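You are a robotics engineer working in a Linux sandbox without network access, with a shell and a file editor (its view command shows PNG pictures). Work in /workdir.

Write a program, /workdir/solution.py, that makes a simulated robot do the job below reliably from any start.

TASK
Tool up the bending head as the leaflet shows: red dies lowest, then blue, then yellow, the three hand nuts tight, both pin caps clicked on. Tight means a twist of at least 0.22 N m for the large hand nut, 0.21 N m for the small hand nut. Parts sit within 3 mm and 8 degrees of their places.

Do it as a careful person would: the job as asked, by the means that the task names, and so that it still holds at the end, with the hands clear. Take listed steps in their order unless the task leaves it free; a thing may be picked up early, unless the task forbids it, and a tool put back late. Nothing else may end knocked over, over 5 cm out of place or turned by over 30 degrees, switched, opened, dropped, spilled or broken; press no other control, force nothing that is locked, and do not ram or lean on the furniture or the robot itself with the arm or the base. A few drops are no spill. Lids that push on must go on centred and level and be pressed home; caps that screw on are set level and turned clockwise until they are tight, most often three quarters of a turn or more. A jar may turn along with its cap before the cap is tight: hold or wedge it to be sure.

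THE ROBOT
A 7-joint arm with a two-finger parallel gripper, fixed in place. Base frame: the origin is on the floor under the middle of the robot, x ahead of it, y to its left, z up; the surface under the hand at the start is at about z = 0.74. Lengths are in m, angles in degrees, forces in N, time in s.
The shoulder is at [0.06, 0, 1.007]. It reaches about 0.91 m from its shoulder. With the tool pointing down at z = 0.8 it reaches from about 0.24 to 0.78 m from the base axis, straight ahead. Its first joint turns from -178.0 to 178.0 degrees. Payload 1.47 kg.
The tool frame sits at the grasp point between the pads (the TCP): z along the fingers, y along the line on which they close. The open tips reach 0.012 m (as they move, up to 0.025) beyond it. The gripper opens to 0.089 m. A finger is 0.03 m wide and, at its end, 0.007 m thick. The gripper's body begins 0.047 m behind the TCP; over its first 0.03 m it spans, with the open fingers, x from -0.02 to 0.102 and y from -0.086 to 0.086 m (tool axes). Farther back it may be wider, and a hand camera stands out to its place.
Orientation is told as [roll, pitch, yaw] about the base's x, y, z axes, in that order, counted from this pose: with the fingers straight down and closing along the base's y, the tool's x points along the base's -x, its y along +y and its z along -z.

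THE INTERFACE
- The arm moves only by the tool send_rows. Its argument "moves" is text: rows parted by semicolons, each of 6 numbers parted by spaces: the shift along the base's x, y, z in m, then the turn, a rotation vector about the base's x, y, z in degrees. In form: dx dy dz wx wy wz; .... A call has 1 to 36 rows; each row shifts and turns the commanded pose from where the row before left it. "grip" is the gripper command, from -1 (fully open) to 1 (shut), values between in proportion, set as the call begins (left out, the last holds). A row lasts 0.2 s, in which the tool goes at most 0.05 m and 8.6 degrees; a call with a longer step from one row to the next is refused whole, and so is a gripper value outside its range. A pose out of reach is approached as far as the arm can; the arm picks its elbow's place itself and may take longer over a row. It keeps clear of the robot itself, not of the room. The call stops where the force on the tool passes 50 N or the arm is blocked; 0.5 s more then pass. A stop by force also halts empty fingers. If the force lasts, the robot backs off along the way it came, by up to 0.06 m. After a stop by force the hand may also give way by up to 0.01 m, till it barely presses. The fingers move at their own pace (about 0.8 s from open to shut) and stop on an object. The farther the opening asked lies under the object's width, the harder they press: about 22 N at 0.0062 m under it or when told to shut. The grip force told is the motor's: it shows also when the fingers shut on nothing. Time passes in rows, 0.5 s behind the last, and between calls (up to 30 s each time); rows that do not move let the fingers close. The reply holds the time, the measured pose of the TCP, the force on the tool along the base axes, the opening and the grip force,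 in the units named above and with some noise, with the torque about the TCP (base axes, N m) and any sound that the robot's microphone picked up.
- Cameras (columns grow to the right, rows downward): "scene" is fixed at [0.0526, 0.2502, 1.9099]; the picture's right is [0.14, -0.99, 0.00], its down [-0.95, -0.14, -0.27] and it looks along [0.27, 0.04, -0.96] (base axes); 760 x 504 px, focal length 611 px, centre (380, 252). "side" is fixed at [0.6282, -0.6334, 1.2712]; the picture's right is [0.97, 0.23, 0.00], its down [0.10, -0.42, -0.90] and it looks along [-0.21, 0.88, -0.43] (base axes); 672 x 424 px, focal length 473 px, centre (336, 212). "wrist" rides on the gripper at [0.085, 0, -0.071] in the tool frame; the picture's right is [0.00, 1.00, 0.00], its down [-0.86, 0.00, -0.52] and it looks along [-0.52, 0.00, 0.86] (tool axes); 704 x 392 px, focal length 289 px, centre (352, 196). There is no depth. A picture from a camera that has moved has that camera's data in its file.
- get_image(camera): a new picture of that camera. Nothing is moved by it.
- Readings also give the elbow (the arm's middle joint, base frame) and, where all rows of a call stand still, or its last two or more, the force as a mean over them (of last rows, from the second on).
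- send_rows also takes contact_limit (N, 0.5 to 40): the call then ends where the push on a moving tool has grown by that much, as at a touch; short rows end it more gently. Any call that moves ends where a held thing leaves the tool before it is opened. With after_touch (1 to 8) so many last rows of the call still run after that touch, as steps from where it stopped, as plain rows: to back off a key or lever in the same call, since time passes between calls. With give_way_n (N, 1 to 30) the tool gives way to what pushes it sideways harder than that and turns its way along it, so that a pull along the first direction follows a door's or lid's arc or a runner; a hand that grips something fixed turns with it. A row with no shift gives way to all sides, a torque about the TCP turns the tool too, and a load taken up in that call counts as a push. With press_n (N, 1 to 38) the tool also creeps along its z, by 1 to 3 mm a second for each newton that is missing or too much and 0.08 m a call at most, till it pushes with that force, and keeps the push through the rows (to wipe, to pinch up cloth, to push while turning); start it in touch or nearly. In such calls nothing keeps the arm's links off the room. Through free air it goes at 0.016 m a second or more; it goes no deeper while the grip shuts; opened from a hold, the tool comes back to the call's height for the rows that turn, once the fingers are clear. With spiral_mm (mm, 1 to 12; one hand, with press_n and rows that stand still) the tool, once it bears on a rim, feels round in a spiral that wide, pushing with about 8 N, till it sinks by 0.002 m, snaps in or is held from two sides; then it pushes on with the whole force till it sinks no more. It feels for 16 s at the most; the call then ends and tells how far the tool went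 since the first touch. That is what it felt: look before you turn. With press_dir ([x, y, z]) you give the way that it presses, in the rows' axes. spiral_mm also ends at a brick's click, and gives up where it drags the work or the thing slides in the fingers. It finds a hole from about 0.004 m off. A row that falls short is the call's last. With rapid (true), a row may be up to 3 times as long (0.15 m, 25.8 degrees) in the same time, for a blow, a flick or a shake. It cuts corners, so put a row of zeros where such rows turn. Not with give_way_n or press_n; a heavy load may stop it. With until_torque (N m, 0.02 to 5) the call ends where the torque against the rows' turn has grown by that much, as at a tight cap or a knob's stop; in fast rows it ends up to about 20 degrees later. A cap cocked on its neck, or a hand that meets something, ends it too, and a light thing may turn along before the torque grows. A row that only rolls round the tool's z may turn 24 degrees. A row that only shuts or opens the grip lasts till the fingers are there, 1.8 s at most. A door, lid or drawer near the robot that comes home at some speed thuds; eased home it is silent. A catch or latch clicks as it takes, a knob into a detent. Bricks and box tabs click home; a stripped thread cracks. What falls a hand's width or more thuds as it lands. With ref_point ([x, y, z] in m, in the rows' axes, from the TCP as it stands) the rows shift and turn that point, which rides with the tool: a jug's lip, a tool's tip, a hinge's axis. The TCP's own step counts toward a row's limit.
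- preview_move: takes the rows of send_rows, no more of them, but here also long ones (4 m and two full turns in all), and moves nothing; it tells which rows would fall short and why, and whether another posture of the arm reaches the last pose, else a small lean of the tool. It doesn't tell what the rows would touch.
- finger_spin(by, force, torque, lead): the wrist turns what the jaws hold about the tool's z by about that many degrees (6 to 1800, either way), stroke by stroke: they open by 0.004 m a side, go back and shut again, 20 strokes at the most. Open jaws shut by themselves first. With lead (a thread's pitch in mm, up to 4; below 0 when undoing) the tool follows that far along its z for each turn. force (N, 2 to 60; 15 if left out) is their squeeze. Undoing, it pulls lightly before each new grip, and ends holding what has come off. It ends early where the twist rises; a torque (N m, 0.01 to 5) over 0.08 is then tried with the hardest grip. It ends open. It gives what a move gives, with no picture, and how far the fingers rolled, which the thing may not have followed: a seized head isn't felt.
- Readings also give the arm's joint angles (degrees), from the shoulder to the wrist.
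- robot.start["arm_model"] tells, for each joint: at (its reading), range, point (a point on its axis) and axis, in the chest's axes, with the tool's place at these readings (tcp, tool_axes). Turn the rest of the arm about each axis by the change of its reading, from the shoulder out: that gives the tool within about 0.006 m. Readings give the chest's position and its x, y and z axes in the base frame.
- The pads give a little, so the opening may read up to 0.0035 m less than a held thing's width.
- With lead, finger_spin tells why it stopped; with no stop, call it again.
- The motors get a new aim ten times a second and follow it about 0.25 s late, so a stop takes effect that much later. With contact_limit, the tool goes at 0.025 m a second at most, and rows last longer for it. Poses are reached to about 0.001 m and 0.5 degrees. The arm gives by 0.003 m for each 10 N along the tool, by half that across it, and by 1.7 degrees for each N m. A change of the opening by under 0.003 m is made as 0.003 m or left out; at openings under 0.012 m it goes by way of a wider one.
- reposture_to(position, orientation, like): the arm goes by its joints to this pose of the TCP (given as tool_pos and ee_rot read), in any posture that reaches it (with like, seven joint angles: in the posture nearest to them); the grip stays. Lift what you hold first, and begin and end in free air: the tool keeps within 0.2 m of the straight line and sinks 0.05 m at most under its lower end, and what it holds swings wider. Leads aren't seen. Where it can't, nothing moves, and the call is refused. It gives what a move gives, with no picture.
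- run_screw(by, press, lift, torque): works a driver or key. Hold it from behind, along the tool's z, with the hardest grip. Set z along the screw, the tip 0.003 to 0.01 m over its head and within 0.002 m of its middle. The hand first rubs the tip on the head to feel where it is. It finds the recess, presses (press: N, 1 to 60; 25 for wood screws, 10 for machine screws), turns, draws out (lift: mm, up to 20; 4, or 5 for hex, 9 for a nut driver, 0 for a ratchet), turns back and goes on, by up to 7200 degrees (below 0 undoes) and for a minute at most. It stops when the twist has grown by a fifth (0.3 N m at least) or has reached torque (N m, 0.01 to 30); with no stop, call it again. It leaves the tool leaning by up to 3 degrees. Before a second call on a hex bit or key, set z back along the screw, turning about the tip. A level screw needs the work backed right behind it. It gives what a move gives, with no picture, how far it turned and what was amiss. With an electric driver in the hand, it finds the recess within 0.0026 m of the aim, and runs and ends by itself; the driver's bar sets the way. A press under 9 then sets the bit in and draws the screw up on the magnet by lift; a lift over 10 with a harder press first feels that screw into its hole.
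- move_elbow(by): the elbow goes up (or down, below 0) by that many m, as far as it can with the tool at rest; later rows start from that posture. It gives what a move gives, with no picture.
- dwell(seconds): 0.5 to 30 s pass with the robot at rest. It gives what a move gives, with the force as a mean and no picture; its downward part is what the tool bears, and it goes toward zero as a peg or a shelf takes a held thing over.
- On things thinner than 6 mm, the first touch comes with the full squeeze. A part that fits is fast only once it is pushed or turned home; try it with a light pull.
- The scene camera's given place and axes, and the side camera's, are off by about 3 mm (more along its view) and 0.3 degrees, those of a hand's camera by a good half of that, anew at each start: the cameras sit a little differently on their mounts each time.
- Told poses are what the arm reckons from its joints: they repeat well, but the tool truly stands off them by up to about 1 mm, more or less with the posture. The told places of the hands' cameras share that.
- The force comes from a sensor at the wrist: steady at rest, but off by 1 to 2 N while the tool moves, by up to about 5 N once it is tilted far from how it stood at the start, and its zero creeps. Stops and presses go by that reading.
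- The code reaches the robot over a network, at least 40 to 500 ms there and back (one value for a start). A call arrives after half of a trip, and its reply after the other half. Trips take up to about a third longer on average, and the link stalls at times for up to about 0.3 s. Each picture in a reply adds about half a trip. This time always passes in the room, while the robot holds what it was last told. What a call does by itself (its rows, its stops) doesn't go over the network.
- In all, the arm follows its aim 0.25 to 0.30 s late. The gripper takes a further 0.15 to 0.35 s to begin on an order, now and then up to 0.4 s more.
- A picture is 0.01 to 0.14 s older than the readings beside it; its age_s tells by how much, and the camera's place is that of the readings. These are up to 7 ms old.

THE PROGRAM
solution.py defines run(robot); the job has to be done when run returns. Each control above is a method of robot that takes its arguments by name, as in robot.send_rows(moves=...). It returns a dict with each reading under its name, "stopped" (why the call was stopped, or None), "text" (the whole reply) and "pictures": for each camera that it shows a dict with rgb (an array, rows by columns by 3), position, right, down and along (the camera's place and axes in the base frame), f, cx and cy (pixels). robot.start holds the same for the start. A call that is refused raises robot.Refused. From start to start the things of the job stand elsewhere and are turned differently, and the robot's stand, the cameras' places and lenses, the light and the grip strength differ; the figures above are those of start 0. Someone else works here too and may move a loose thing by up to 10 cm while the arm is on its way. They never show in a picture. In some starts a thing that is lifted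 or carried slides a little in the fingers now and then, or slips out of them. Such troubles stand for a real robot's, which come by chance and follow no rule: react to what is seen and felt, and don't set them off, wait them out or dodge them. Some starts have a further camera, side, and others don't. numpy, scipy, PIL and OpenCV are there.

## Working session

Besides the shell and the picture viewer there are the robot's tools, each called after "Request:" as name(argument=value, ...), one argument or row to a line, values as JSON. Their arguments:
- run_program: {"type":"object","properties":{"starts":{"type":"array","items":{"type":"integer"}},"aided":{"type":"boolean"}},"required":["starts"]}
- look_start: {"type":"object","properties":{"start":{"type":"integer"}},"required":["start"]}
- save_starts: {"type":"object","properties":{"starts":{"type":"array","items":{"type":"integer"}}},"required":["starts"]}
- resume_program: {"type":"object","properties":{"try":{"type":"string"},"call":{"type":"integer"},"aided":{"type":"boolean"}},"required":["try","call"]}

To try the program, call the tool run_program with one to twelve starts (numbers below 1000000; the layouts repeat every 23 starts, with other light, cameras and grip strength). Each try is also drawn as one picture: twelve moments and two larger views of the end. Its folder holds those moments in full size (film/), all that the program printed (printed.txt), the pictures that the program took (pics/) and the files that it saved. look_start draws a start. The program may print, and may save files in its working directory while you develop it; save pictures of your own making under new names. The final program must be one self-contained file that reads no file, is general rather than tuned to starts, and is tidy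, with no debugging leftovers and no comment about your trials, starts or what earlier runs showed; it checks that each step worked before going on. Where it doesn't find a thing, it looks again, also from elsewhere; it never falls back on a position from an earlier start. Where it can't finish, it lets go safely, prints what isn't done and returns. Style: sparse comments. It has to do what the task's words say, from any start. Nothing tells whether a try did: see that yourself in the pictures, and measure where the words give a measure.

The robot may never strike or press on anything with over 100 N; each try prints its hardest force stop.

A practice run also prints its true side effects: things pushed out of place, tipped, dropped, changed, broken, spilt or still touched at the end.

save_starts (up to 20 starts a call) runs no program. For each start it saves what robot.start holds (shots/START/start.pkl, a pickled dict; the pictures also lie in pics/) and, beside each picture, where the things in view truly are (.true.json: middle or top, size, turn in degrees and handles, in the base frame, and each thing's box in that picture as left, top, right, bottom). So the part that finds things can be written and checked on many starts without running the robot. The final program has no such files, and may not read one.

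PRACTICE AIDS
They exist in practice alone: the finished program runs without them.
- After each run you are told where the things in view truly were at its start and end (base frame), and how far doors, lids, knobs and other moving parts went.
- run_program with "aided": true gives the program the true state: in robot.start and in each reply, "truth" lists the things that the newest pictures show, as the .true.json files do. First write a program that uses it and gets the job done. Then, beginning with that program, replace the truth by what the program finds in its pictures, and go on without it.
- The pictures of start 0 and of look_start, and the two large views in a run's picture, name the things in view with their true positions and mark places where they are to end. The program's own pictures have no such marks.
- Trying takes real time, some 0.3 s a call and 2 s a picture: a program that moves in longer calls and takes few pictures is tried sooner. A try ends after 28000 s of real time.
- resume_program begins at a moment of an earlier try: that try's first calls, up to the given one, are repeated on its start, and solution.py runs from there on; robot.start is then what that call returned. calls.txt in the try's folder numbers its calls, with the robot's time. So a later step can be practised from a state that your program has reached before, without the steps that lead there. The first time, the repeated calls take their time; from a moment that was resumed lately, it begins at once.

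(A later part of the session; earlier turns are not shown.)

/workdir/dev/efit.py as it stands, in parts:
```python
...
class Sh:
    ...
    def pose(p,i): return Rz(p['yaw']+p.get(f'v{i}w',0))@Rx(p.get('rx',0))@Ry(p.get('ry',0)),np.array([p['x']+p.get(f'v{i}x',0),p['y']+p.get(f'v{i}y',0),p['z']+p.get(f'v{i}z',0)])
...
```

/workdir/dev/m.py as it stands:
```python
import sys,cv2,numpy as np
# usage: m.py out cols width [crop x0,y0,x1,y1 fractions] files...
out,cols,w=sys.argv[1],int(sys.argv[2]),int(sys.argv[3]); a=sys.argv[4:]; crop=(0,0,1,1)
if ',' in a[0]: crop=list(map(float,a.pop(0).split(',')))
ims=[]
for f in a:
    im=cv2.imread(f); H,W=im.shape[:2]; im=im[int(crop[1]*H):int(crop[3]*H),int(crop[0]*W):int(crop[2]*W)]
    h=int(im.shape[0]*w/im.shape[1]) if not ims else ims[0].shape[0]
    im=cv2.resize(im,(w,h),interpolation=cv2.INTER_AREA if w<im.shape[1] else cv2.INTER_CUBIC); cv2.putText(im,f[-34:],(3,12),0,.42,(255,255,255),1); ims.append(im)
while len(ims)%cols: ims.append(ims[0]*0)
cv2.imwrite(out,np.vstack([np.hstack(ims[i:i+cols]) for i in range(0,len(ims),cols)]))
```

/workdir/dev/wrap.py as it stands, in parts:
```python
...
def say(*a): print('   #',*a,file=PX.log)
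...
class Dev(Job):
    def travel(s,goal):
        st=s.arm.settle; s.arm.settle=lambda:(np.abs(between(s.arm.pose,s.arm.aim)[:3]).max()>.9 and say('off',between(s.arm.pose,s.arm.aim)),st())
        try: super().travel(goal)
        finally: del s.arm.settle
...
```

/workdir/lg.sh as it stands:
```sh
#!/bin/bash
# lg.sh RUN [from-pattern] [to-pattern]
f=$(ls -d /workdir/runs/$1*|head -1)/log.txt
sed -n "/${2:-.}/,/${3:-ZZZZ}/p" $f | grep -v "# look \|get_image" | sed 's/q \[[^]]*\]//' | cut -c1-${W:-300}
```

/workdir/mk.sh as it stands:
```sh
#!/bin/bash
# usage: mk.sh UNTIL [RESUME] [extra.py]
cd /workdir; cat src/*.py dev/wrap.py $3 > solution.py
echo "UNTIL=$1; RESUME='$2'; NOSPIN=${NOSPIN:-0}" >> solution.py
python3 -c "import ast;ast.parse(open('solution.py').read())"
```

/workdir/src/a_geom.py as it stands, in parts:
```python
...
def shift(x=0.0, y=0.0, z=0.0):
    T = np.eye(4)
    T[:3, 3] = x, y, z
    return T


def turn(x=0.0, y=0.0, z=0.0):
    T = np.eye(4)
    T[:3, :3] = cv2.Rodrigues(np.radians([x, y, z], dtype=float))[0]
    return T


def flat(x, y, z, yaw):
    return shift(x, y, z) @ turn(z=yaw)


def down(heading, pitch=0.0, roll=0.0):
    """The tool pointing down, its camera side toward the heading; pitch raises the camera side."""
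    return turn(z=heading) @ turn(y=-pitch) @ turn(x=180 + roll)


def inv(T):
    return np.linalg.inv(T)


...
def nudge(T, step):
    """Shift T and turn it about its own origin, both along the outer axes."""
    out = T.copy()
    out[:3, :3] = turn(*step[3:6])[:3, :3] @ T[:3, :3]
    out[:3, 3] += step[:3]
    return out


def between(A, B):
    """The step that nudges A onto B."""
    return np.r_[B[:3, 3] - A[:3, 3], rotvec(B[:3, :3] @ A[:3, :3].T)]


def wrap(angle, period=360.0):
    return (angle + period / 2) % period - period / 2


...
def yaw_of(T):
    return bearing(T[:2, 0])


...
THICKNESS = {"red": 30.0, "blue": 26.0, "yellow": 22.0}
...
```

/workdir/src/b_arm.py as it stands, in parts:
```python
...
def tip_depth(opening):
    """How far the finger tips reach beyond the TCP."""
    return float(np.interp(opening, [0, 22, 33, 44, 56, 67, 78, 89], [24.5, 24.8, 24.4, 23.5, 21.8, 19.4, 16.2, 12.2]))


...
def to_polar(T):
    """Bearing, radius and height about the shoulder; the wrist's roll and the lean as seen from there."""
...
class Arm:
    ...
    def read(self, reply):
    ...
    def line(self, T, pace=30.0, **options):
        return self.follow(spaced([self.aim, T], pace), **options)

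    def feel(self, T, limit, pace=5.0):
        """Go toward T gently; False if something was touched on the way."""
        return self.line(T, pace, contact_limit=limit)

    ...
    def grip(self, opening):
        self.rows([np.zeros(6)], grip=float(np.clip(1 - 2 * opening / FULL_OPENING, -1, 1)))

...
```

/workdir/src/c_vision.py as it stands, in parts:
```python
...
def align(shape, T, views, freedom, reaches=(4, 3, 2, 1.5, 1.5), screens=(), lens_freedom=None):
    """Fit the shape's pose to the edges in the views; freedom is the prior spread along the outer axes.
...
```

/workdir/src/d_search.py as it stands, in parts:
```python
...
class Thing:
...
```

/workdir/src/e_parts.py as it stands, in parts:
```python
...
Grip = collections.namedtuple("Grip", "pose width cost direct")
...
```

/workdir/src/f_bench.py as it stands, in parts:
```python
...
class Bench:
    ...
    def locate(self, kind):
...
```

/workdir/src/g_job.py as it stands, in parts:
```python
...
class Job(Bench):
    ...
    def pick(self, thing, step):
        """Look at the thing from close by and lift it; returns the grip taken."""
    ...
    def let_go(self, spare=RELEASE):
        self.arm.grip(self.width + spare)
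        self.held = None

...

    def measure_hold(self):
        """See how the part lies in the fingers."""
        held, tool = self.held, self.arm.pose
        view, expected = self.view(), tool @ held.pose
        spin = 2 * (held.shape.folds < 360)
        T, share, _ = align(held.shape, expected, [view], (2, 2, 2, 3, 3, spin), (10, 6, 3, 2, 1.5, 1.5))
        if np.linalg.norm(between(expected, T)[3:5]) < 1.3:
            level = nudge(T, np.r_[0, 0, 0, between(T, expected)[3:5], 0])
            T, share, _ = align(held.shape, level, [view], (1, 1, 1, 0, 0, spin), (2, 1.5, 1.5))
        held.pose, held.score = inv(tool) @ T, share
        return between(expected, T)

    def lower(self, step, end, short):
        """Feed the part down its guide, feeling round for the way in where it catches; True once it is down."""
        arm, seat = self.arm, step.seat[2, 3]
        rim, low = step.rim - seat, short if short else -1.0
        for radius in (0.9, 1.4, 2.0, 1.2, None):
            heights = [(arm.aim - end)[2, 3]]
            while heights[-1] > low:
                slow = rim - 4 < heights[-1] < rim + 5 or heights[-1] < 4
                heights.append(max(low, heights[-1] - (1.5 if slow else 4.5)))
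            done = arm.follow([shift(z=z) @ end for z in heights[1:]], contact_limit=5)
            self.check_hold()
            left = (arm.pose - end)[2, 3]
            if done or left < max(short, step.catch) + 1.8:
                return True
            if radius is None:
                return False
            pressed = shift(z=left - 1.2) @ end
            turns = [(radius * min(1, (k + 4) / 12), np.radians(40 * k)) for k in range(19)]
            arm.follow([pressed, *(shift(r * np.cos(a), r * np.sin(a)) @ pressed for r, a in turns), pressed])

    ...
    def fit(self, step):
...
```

View /workdir/tmp/a.png

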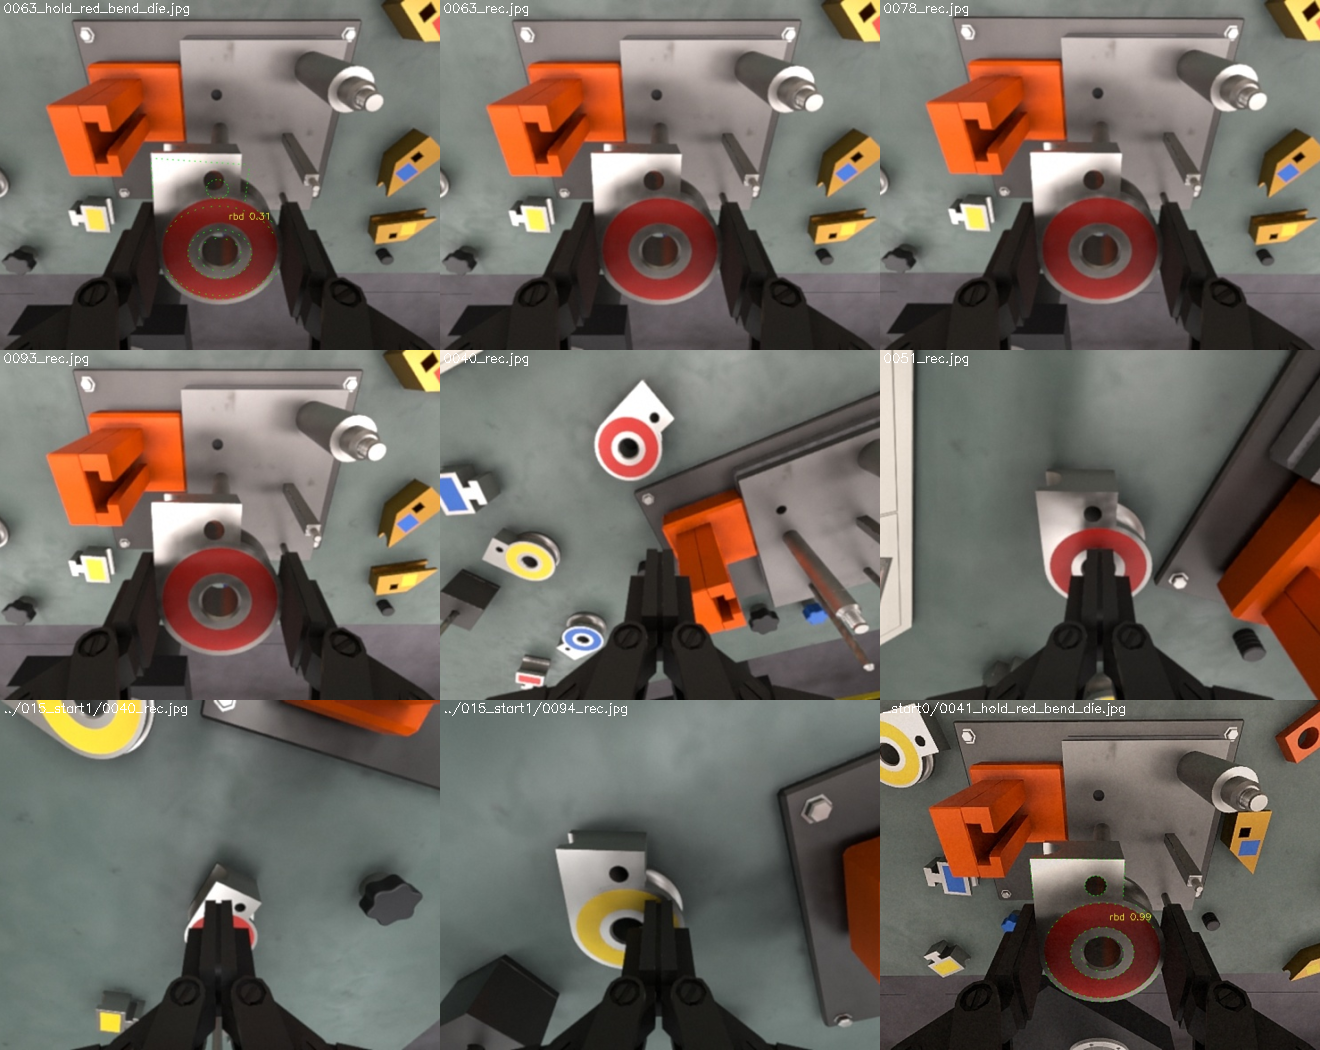

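```bash
cd /workdir; python3 - <<'E'
p='src/g_job.py'; s=open(p).read()
a=s.index('    def measure_hold'); b=s.index('    def lower')
s=s[:a]+'''    def measure_hold(self):
        """See how the part lies in the fingers, where it may have swung or slid; returns the change."""
        held, tool = self.held, self.arm.pose
        view, expected, found = self.view(), tool @ held.pose, []
        spin = 2 * (held.shape.folds < 360)
        pads = tool @ shift(z=tip_depth(self.width) - 10)
        for swing, slide in itertools.product((0, 8, -8, 16, -16, 24, -24), (0, 5, 10)):
            T = pads @ shift(z=slide) @ turn(y=swing) @ inv(pads) @ expected
            found.append(align(held.shape, T, [view], (2, 2, 2, 3, 3, spin), (10, 6, 3, 2, 1.5, 1.5))[:2])
            T, share = max(found, key=lambda fit: fit[1])
            if share > 0.64:
                break
        if np.linalg.norm(between(expected, T)[3:5]) < 1.3:
            level = nudge(T, np.r_[0, 0, 0, between(T, expected)[3:5], 0])
            T, share, _ = align(held.shape, level, [view], (1, 1, 1, 0, 0, spin), (2, 1.5, 1.5))
        held.pose, held.score = inv(tool) @ T, share
        return between(expected, T)

'''+s[b:]
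open(p,'w').write(s)
E
cat > tmp/x1.py <<'E'
def extra(j):
    a=j.arm
    for kind in ('red bend die','yellow bend die'):
      h=THICKNESS[kind.split()[0]]
      for (x,y),heading,w,depth in [((0,4),90,56,15),((0,4),90,56,h-1.5),((-4,8),0,72,15),((-4,8),0,72,h-1.5),((0,4),90,56,h-6)]:
        def choose(thing,step):
            c=[Grip(flat(x,y,h-depth,hh)@down(0)@shift(z=-tip_depth(w)),w,0,True) for hh in (heading,heading+180)]
            return min(c,key=lambda g:abs(wrap(to_polar(thing.pose@g.pose)[3]))),w+12
        j.choose_grip=choose
        try:
            say('VARIANT',kind,heading,depth)
            j.pick(j.locate(kind),None); T=a.aim
            j.travel(shift(z=60)@T); j.travel(shift(-100,30,170)@T@turn(z=30)); j.travel(shift(z=60)@T); j.measure_hold()
            th=Thing(kind,T@j.held.pose); th.pose=flat(*th.pose[:2,3],j.table,yaw_of(th.pose)); T=th.pose@inv(j.held.pose)
            a.line(shift(z=12)@T); a.feel(shift(z=-1)@T,4,2.5); j.let_go(10); a.line(shift(z=50)@a.aim); j.loose.append(th)
        except Setback as e:
            say('LOST',e); j.held=None; a.grip(60)
E
./mk.sh 0 /workdir/runs/015_start4/state_0.pkl tmp/x1.py; grep "STATE 0" runs/015_start4/log.txt; W=200 ./lg.sh 015_start2 | grep -B5 "RECOVER" | grep -v STATE | head -24
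```

```text
   # STATE 0 call 32
34 77.8 travel 24  [  30.6 -139.9  106.1] F [0.1, -0.1, 0.1] M [0.01, 0.01, 0.0] w 62.7 0.0  
   # grip red bend die [  27. -143.   15.] (array([ 40., 470., 777., 130.,   0.,  -0.]), 0.0, True, 63) 0.1s
36 79.9 line 2  [  30.6 -139.2   73.6] F [0.3, 0.2, 0.0] M [-0.03, 0.03, 0.0] w 62.7 0.1  
37 82.6 line 8 {'contact_limit': 6.0} [  30.7 -139.7   37.4] F [-0.5, -0.9, 0.5] M [0.06, -0.01, 0.0] w 62.7 0.1  ['stopped in row 8 touch']
38 83.9 line 3  [  30.8 -139.8  106.5] F [0.1, 0.0, 0.0] M [-0.01, 0.02, -0.01] w 62.7 0.0  
   # RECOVER the hand touched something on its way to the red bend die
--
312 636.1 travel 13  [-96.9 105.8 102.1] F [0.5, -0.1, 0.4] M [0.02, 0.09, 0.0] w 30.0 0.0  
   # grip pin cap [-99. 117.   8.] (array([ 52., 729., 772.,   8.,   1.,  -8.]), 58.0, False, 30) 0.2s
314 638.3 line 2  [-97.7 109.8  70. ] F [0.3, 0.2, 0.0] M [-0.02, 0.05, -0.01] w 30.0 0.0  
315 640.5 line 8 {'contact_limit': 6.0} [-99.4 113.4  47.1] F [0.2, 0.4, 0.6] M [-0.06, 0.07, -0.02] w 30.0 0.0  ['stopped in row 8 touch']
316 641.6 line 2  [-97.3 105.5 101. ] F [0.1, 0.0, -0.3] M [0.02, 0.02, -0.01] w 30.0 0.0  
   # RECOVER the hand touched something on its way to the pin cap
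--
319 644.9 travel 5  [-97.  105.8 101.4] F [0.1, 0.3, 0.0] M [-0.03, 0.02, -0.02] w 30.0 0.0  
   # grip pin cap [-99. 117.   8.] (array([ 52., 729., 772.,   8.,   1.,  -8.]), 58.0, False, 30) 0.2s
321 647.0 line 2  [-98.4 110.   70.1] F [0.1, 0.2, 0.5] M [-0.02, 0.03, -0.02] w 30.0 0.1  
322 649.1 line 8 {'contact_limit': 6.0} [-99.2 113.6  46.6] F [3.6, 3.7, -0.9] M [-0.2, 0.28, -0.03] w 30.0 0.1  ['stopped in row 7 touch']
323 650.2 line 2  [-97.  105.4 101.1] F [0.6, 0.0, -0.4] M [0.02, 0.1, 0.0] w 30.0 0.1  
   # RECOVER the hand touched something on its way to the pin cap
--
326 653.4 travel 5  [-96.8 105.7 101.6] F [0.5, 0.2, 0.0] M [-0.02, 0.08, -0.01] w 30.0 0.0  
   # grip pin cap [-100.  117.    8.] (array([ 52., 729., 772.,   8.,   1.,  -8.]), 58.0, False, 30) 0.3s
328 655.5 line 2  [-98.2 109.7  70.1] F [0.3, 0.3, -0.1] M [-0.03, 0.05, -0.01] w 30.0 0.2  
```

Request:
resume_program(
  try="015_start4",
  call=32,
)

```text
start 4: the program ran to its end; ended at 341 s after 112 calls; force stops 0; side effects: none; picture: runs/016_start4/film.png
truly, at the start (base frame, m): large bend die middle [0.725, -0.079, 0.755], turned -119.0 degrees; medium bend die middle [0.523, 0.095, 0.753], turned 12.0 degrees; small bend die middle [0.672, 0.075, 0.751], turned -60.0 degrees; large clamp die middle [0.47, 0.219, 0.755], turned -42.0 degrees; medium clamp die middle [0.76, 0.077, 0.753], turned 71.0 degrees; small clamp die middle [0.476, -0.036, 0.751], turned -95.0 degrees; large wiper die middle [0.688, -0.378, 0.755], turned 48.0 degrees; medium wiper die middle [0.549, -0.405, 0.753], turned -38.0 degrees; small wiper die middle [0.453, -0.441, 0.751], turned 100.0 degrees; large pressure die middle [0.457, -0.594, 0.755], turned 93.0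 degrees; medium pressure die middle [0.615, -0.555, 0.753], turned 152.0 degrees; small pressure die middle [0.529, -0.571, 0.751], turned -98.0 degrees; drive pin middle [0.646, 0.185, 0.799], turned 28.0 degrees; tie bar middle [0.766, -0.506, 0.748], turned 145.0 degrees; small hand nut middle [0.445, -0.217, 0.754], turned 146.0 degrees; large hand nut middle [0.456, -0.152, 0.754], turned -80.0 degrees
truly, at the end (base frame, m): large bend die middle [0.701, 0.019, 0.755], turned -2.0 degrees; medium bend die middle [0.523, 0.095, 0.753], turned 12.0 degrees; small bend die middle [0.688, 0.083, 0.751], turned -60.0 degrees; large clamp die middle [0.47, 0.219, 0.755], turned -42.0 degrees; medium clamp die middle [0.76, 0.077, 0.753], turned 71.0 degrees; small clamp die middle [0.476, -0.036, 0.751], turned -95.0 degrees; large wiper die middle [0.688, -0.378, 0.755], turned 48.0 degrees; medium wiper die middle [0.549, -0.405, 0.753], turned -38.0 degrees; small wiper die middle [0.453, -0.441, 0.751], turned 100.0 degrees; large pressure die middle [0.457, -0.594, 0.755], turned 93.0 degrees; medium pressure die middle [0.615, -0.555, 0.753], turned 152.0 degrees; small pressure die middle [0.529, -0.571, 0.751], turned -98.0 degrees; drive pin middle [0.646, 0.185, 0.799], turned 28.0 degrees; tie bar middle [0.766, -0.506, 0.748], turned 145.0 degrees; small hand nut middle [0.445, -0.217, 0.754], turned 146.0 degrees; large hand nut middle [0.456, -0.152, 0.754], turned -80.0 degrees
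fitted 0
calls 144 real 164 s
```

```bash
cd /workdir; W=200 ./lg.sh 016 | grep "VARIANT\|# hold\|LOST\|grip': 1.0"
```

```text
   # VARIANT red bend die 90 15
38 89.9 pick 1 {'grip': 1.0} [-122.4  121.6   36.3] F [-0.5, 0.1, 0.9] M [0.03, 0.05, -0.03] w 55.7 21.2  
   # LOST the move was stopped: stopped in row 6: the held thing left the tool; the commanded pose is now the measured one
   # VARIANT red bend die 90 28.5
   # LOST the red bend die was not found
   # VARIANT red bend die 0 15
   # LOST the red bend die was not found
   # VARIANT red bend die 0 28.5
   # LOST the red bend die was not found
   # VARIANT red bend die 90 24.0
   # LOST the red bend die was not found
   # VARIANT yellow bend die 90 15
   # LOST the hand touched something on its way to the yellow bend die
   # VARIANT yellow bend die 90 20.5
   # LOST the hand touched something on its way to the yellow bend die
   # VARIANT yellow bend die 0 15
117 286.7 pick 1 {'grip': 1.0} [-278.6   69.9   23.9] F [-0.7, -0.9, 0.2] M [0.12, -0.14, 0.0] w 71.6 21.9  
   # LOST the move was stopped: stopped in row 1: the held thing left the tool; the commanded pose is now the measured one
   # VARIANT yellow bend die 0 20.5
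128 312.2 pick 1 {'grip': 1.0} [-286.3   85.6   18.7] F [-1.5, -0.6, -0.1] M [0.14, -0.09, 0.02] w 71.9 22.1  
   # hold yellow bend die change(tool) [ 0.19  0.08 -0.41] [-0.    0.    0.02] 1.00
   # VARIANT yellow bend die 90 16.0
   # LOST the hand touched something on its way to the yellow bend die
```

```bash
cd /workdir; W=170 ./lg.sh 016 | grep -B3 "LOST" | grep -v "not found" | head -60; cd runs/016_start4; ls *.jpg | tr '\n' ' '; cd ../015_start2; ls 03*.jpg | tr '\n' ' '
```

```text
38 89.9 pick 1 {'grip': 1.0} [-122.4  121.6   36.3] F [-0.5, 0.1, 0.9] M [0.03, 0.05, -0.03] w 55.7 21.2  
39 91.2 line 2  [-122.9  120.8   49. ] F [0.0, 0.1, -5.1] M [-0.02, 0.04, 0.0] w 55.7 21.6  
40 93.2 travel 6  [-122.3  121.8  111.3] F [0.0, -0.2, 0.0] M [0.03, 0.0, 0.0] w 31.6 2.2  ['stopped in row 6: the held thing left the tool; the commanded pose is now the
   # LOST the move was stopped: stopped in row 6: the held thing left the tool; the commanded pose is now the measured one
--
48 116.8 travel 18  [ 327.9 -165.9  235.1] F [0.1, -0.1, 0.1] M [0.01, 0.03, 0.02] w 60.0 0.0  
50 121.9 travel 14  [337.9  53.5 235.3] F [-0.2, -0.3, 0.1] M [0.02, -0.02, 0.03] w 60.0 0.0  
52 128.3 travel 22  [-17.7  69.6 235.3] F [-0.1, -0.2, 0.2] M [0.01, 0.0, 0.01] w 60.0 0.1  
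--
62 155.8 travel 18  [ 328.7 -165.5  235.4] F [0.0, -0.5, -0.1] M [0.05, 0.0, 0.05] w 60.0 0.1  
64 160.7 travel 14  [337.9  54.2 236. ] F [-0.1, -0.1, 0.2] M [0.01, 0.01, 0.02] w 60.0 0.1  
66 167.1 travel 22  [-17.4  69.6 235.8] F [0.1, -0.4, 0.2] M [0.04, 0.02, 0.02] w 60.0 0.1  
--
76 193.9 travel 18  [ 328.7 -165.4  235.8] F [-0.3, -0.3, 0.0] M [0.03, -0.03, 0.05] w 60.0 0.0  
78 198.9 travel 14  [337.7  53.6 235.7] F [-0.1, -0.6, 0.0] M [0.06, -0.02, 0.05] w 60.0 0.1  
80 205.2 travel 22  [-17.2  70.3 235.4] F [0.0, -0.5, 0.0] M [0.05, -0.01, 0.04] w 60.0 0.0  
--
92 237.4 travel 14  [337.7  54.4 235.5] F [-0.2, -0.7, 0.2] M [0.09, -0.01, 0.06] w 60.0 0.1  
   # off [-0.93 -0.01 -0.06 -0.01 -0.26 -0.13]
94 243.8 travel 22  [-17.2  70.  236.2] F [0.2, -0.7, 0.5] M [0.08, 0.05, 0.04] w 60.0 0.1  
--
101 258.4 line 2  [-273.1   68.1   66.8] F [0.0, -0.4, 0.0] M [0.06, 0.0, -0.01] w 67.9 0.0  
102 260.6 line 8 {'contact_limit': 6.0} [-272.6   68.3   48.9] F [-0.7, 0.2, 1.8] M [0.01, 0.0, -0.01] w 68.4 0.1  ['stopped in row 7 touch']
103 262.0 line 2  [-272.9   67.6   98.2] F [-0.1, -0.5, -0.4] M [0.06, -0.01, 0.0] w 67.9 0.2  
   # LOST the hand touched something on its way to the yellow bend die
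--
108 269.3 line 2  [-273.    68.    60.9] F [-0.1, -0.4, -0.1] M [0.06, -0.01, 0.0] w 67.9 0.1  
109 271.1 line 8 {'contact_limit': 6.0} [-272.7   68.8   49.3] F [-0.7, 0.3, 1.5] M [0.0, 0.0, -0.02] w 67.9 0.0  ['stopped in row 5 touch']
110 272.4 line 2  [-273.    68.4   92. ] F [0.1, -0.5, -0.6] M [0.06, 0.02, 0.0] w 67.9 0.1  
   # LOST the hand touched something on its way to the yellow bend die
--
117 286.7 pick 1 {'grip': 1.0} [-278.6   69.9   23.9] F [-0.7, -0.9, 0.2] M [0.12, -0.14, 0.0] w 71.6 21.9  
118 287.9 line 2  [-278.1   70.4   41.2] F [-2.2, -0.9, 5.8] M [-0.11, 0.19, -0.03] w 68.7 4.3  
119 288.8 travel 6  [-278.6   69.2   46.7] F [0.0, -0.6, -0.3] M [0.09, 0.03, 0.01] w 0.0 16.6  ['stopped in row 1: the held thing left the tool; the commanded pose is no
   # LOST the move was stopped: stopped in row 1: the held thing left the tool; the commanded pose is now the measured one
--
141 336.4 line 2  [-281.2   85.2   65.4] F [-0.3, -0.8, 0.3] M [0.11, -0.04, 0.0] w 67.6 0.1  
142 338.4 line 8 {'contact_limit': 6.0} [-281.3   84.7   49.1] F [-1.1, -0.5, 1.9] M [0.02, 0.0, -0.03] w 67.9 0.5  ['stopped in row 6 touch']
143 339.7 line 2  [-281.6   85.    96.9] F [-0.4, -0.5, -0.7] M [0.08, -0.04, 0.01] w 67.6 0.1  
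   # LOST the hand touched something on its way to the yellow bend die
0035_look.jpg 0043_look.jpg 0045_look.jpg 0047_look.jpg 0049_look.jpg 0051_look.jpg 0053_look.jpg 0054_look.jpg 0057_look.jpg 0059_look.jpg 0061_look.jpg 0063_look.jpg 0065_look.jpg 0067_look.jpg 0068_look.jpg 0071_look.jpg 0073_look.jpg 0075_look.jpg 0077_look.jpg 0079_look.jpg 0081_look.jpg 0082_look.jpg 0085_look.jpg 0087_look.jpg 0089_look.jpg 0091_look.jpg 0093_look.jpg 0095_look.jpg 0096_look.jpg 0100_look.jpg 0107_look.jpg 0114_look.jpg 0122_look.jpg 0125_look.jpg 0133_hold_yellow_bend_die.jpg 0140_look.jpg 0303_hold_pin_cap.jpg 0310_seat_pin_cap.jpg 0313_look.jpg 0316_rec.jpg 0320_look.jpg 0323_rec.jpg 0327_look.jpg 0330_rec.jpg 0334_look.jpg 0337_rec.jpg 0341_look.jpg 0344_rec.jpg 0348_look.jpg 0351_rec.jpg 
```

View /workdir/runs/016_start4/film.png

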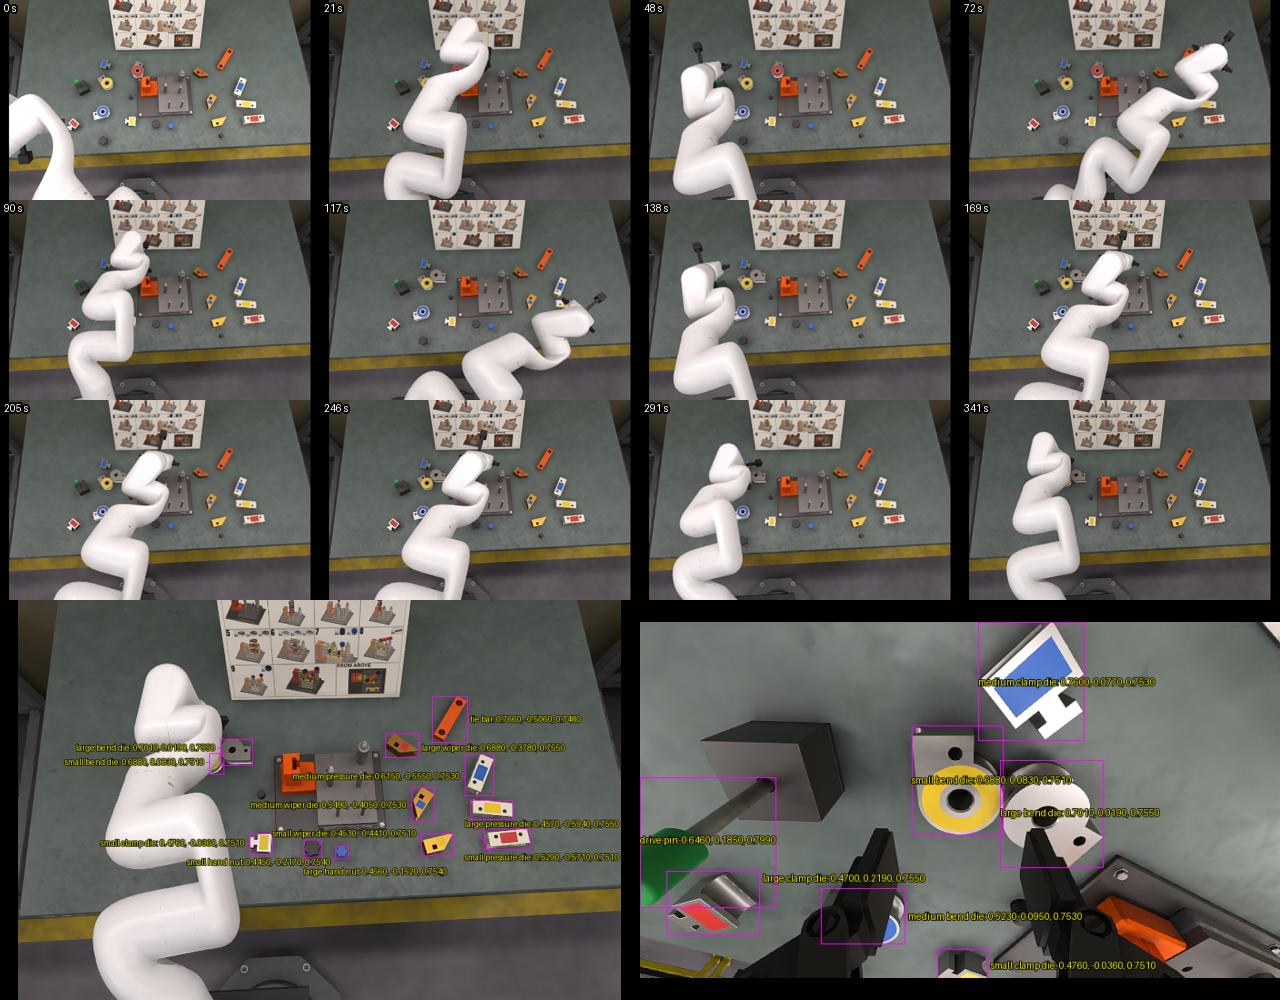

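```bash
cd /workdir/runs/015_start2; ls film | tail -4; python3 ../../dev/m.py ../../tmp/a.png 2 660 0313_look.jpg 0035_look.jpg film/$(ls film | tail -3 | head -1) 0020_calib.jpg; grep "^32[0-3]\|# head" log.txt | cut -c1-250
```

```text
08_341s.png
09_423s.png
10_566s.png
11_687s.png
   # head [495.49 424.39 739.93] -45.007227620111905 [-1.04  1.39 -0.07  0.    0.   -0.24] lens [-1.33 -0.02  1.05 -0.07 -0.14  0.18] [('head', 0.95), ('leaflet', 0.79)]
320 get_image {'camera': 'wrist'}
321 647.0 line 2  [-98.4 110.   70.1] F [0.1, 0.2, 0.5] M [-0.02, 0.03, -0.02] w 30.0 0.1 q [ 36  60  29  59 -28  59   4] 
322 649.1 line 8 {'contact_limit': 6.0} [-99.2 113.6  46.6] F [3.6, 3.7, -0.9] M [-0.2, 0.28, -0.03] w 30.0 0.1 q [ 38  63  28  56 -28  58   3] ['stopped in row 7 touch']
323 650.2 line 2  [-97.  105.4 101.1] F [0.6, 0.0, -0.4] M [0.02, 0.1, 0.0] w 30.0 0.1 q [ 36  56  29  60 -26  61   3] 
```

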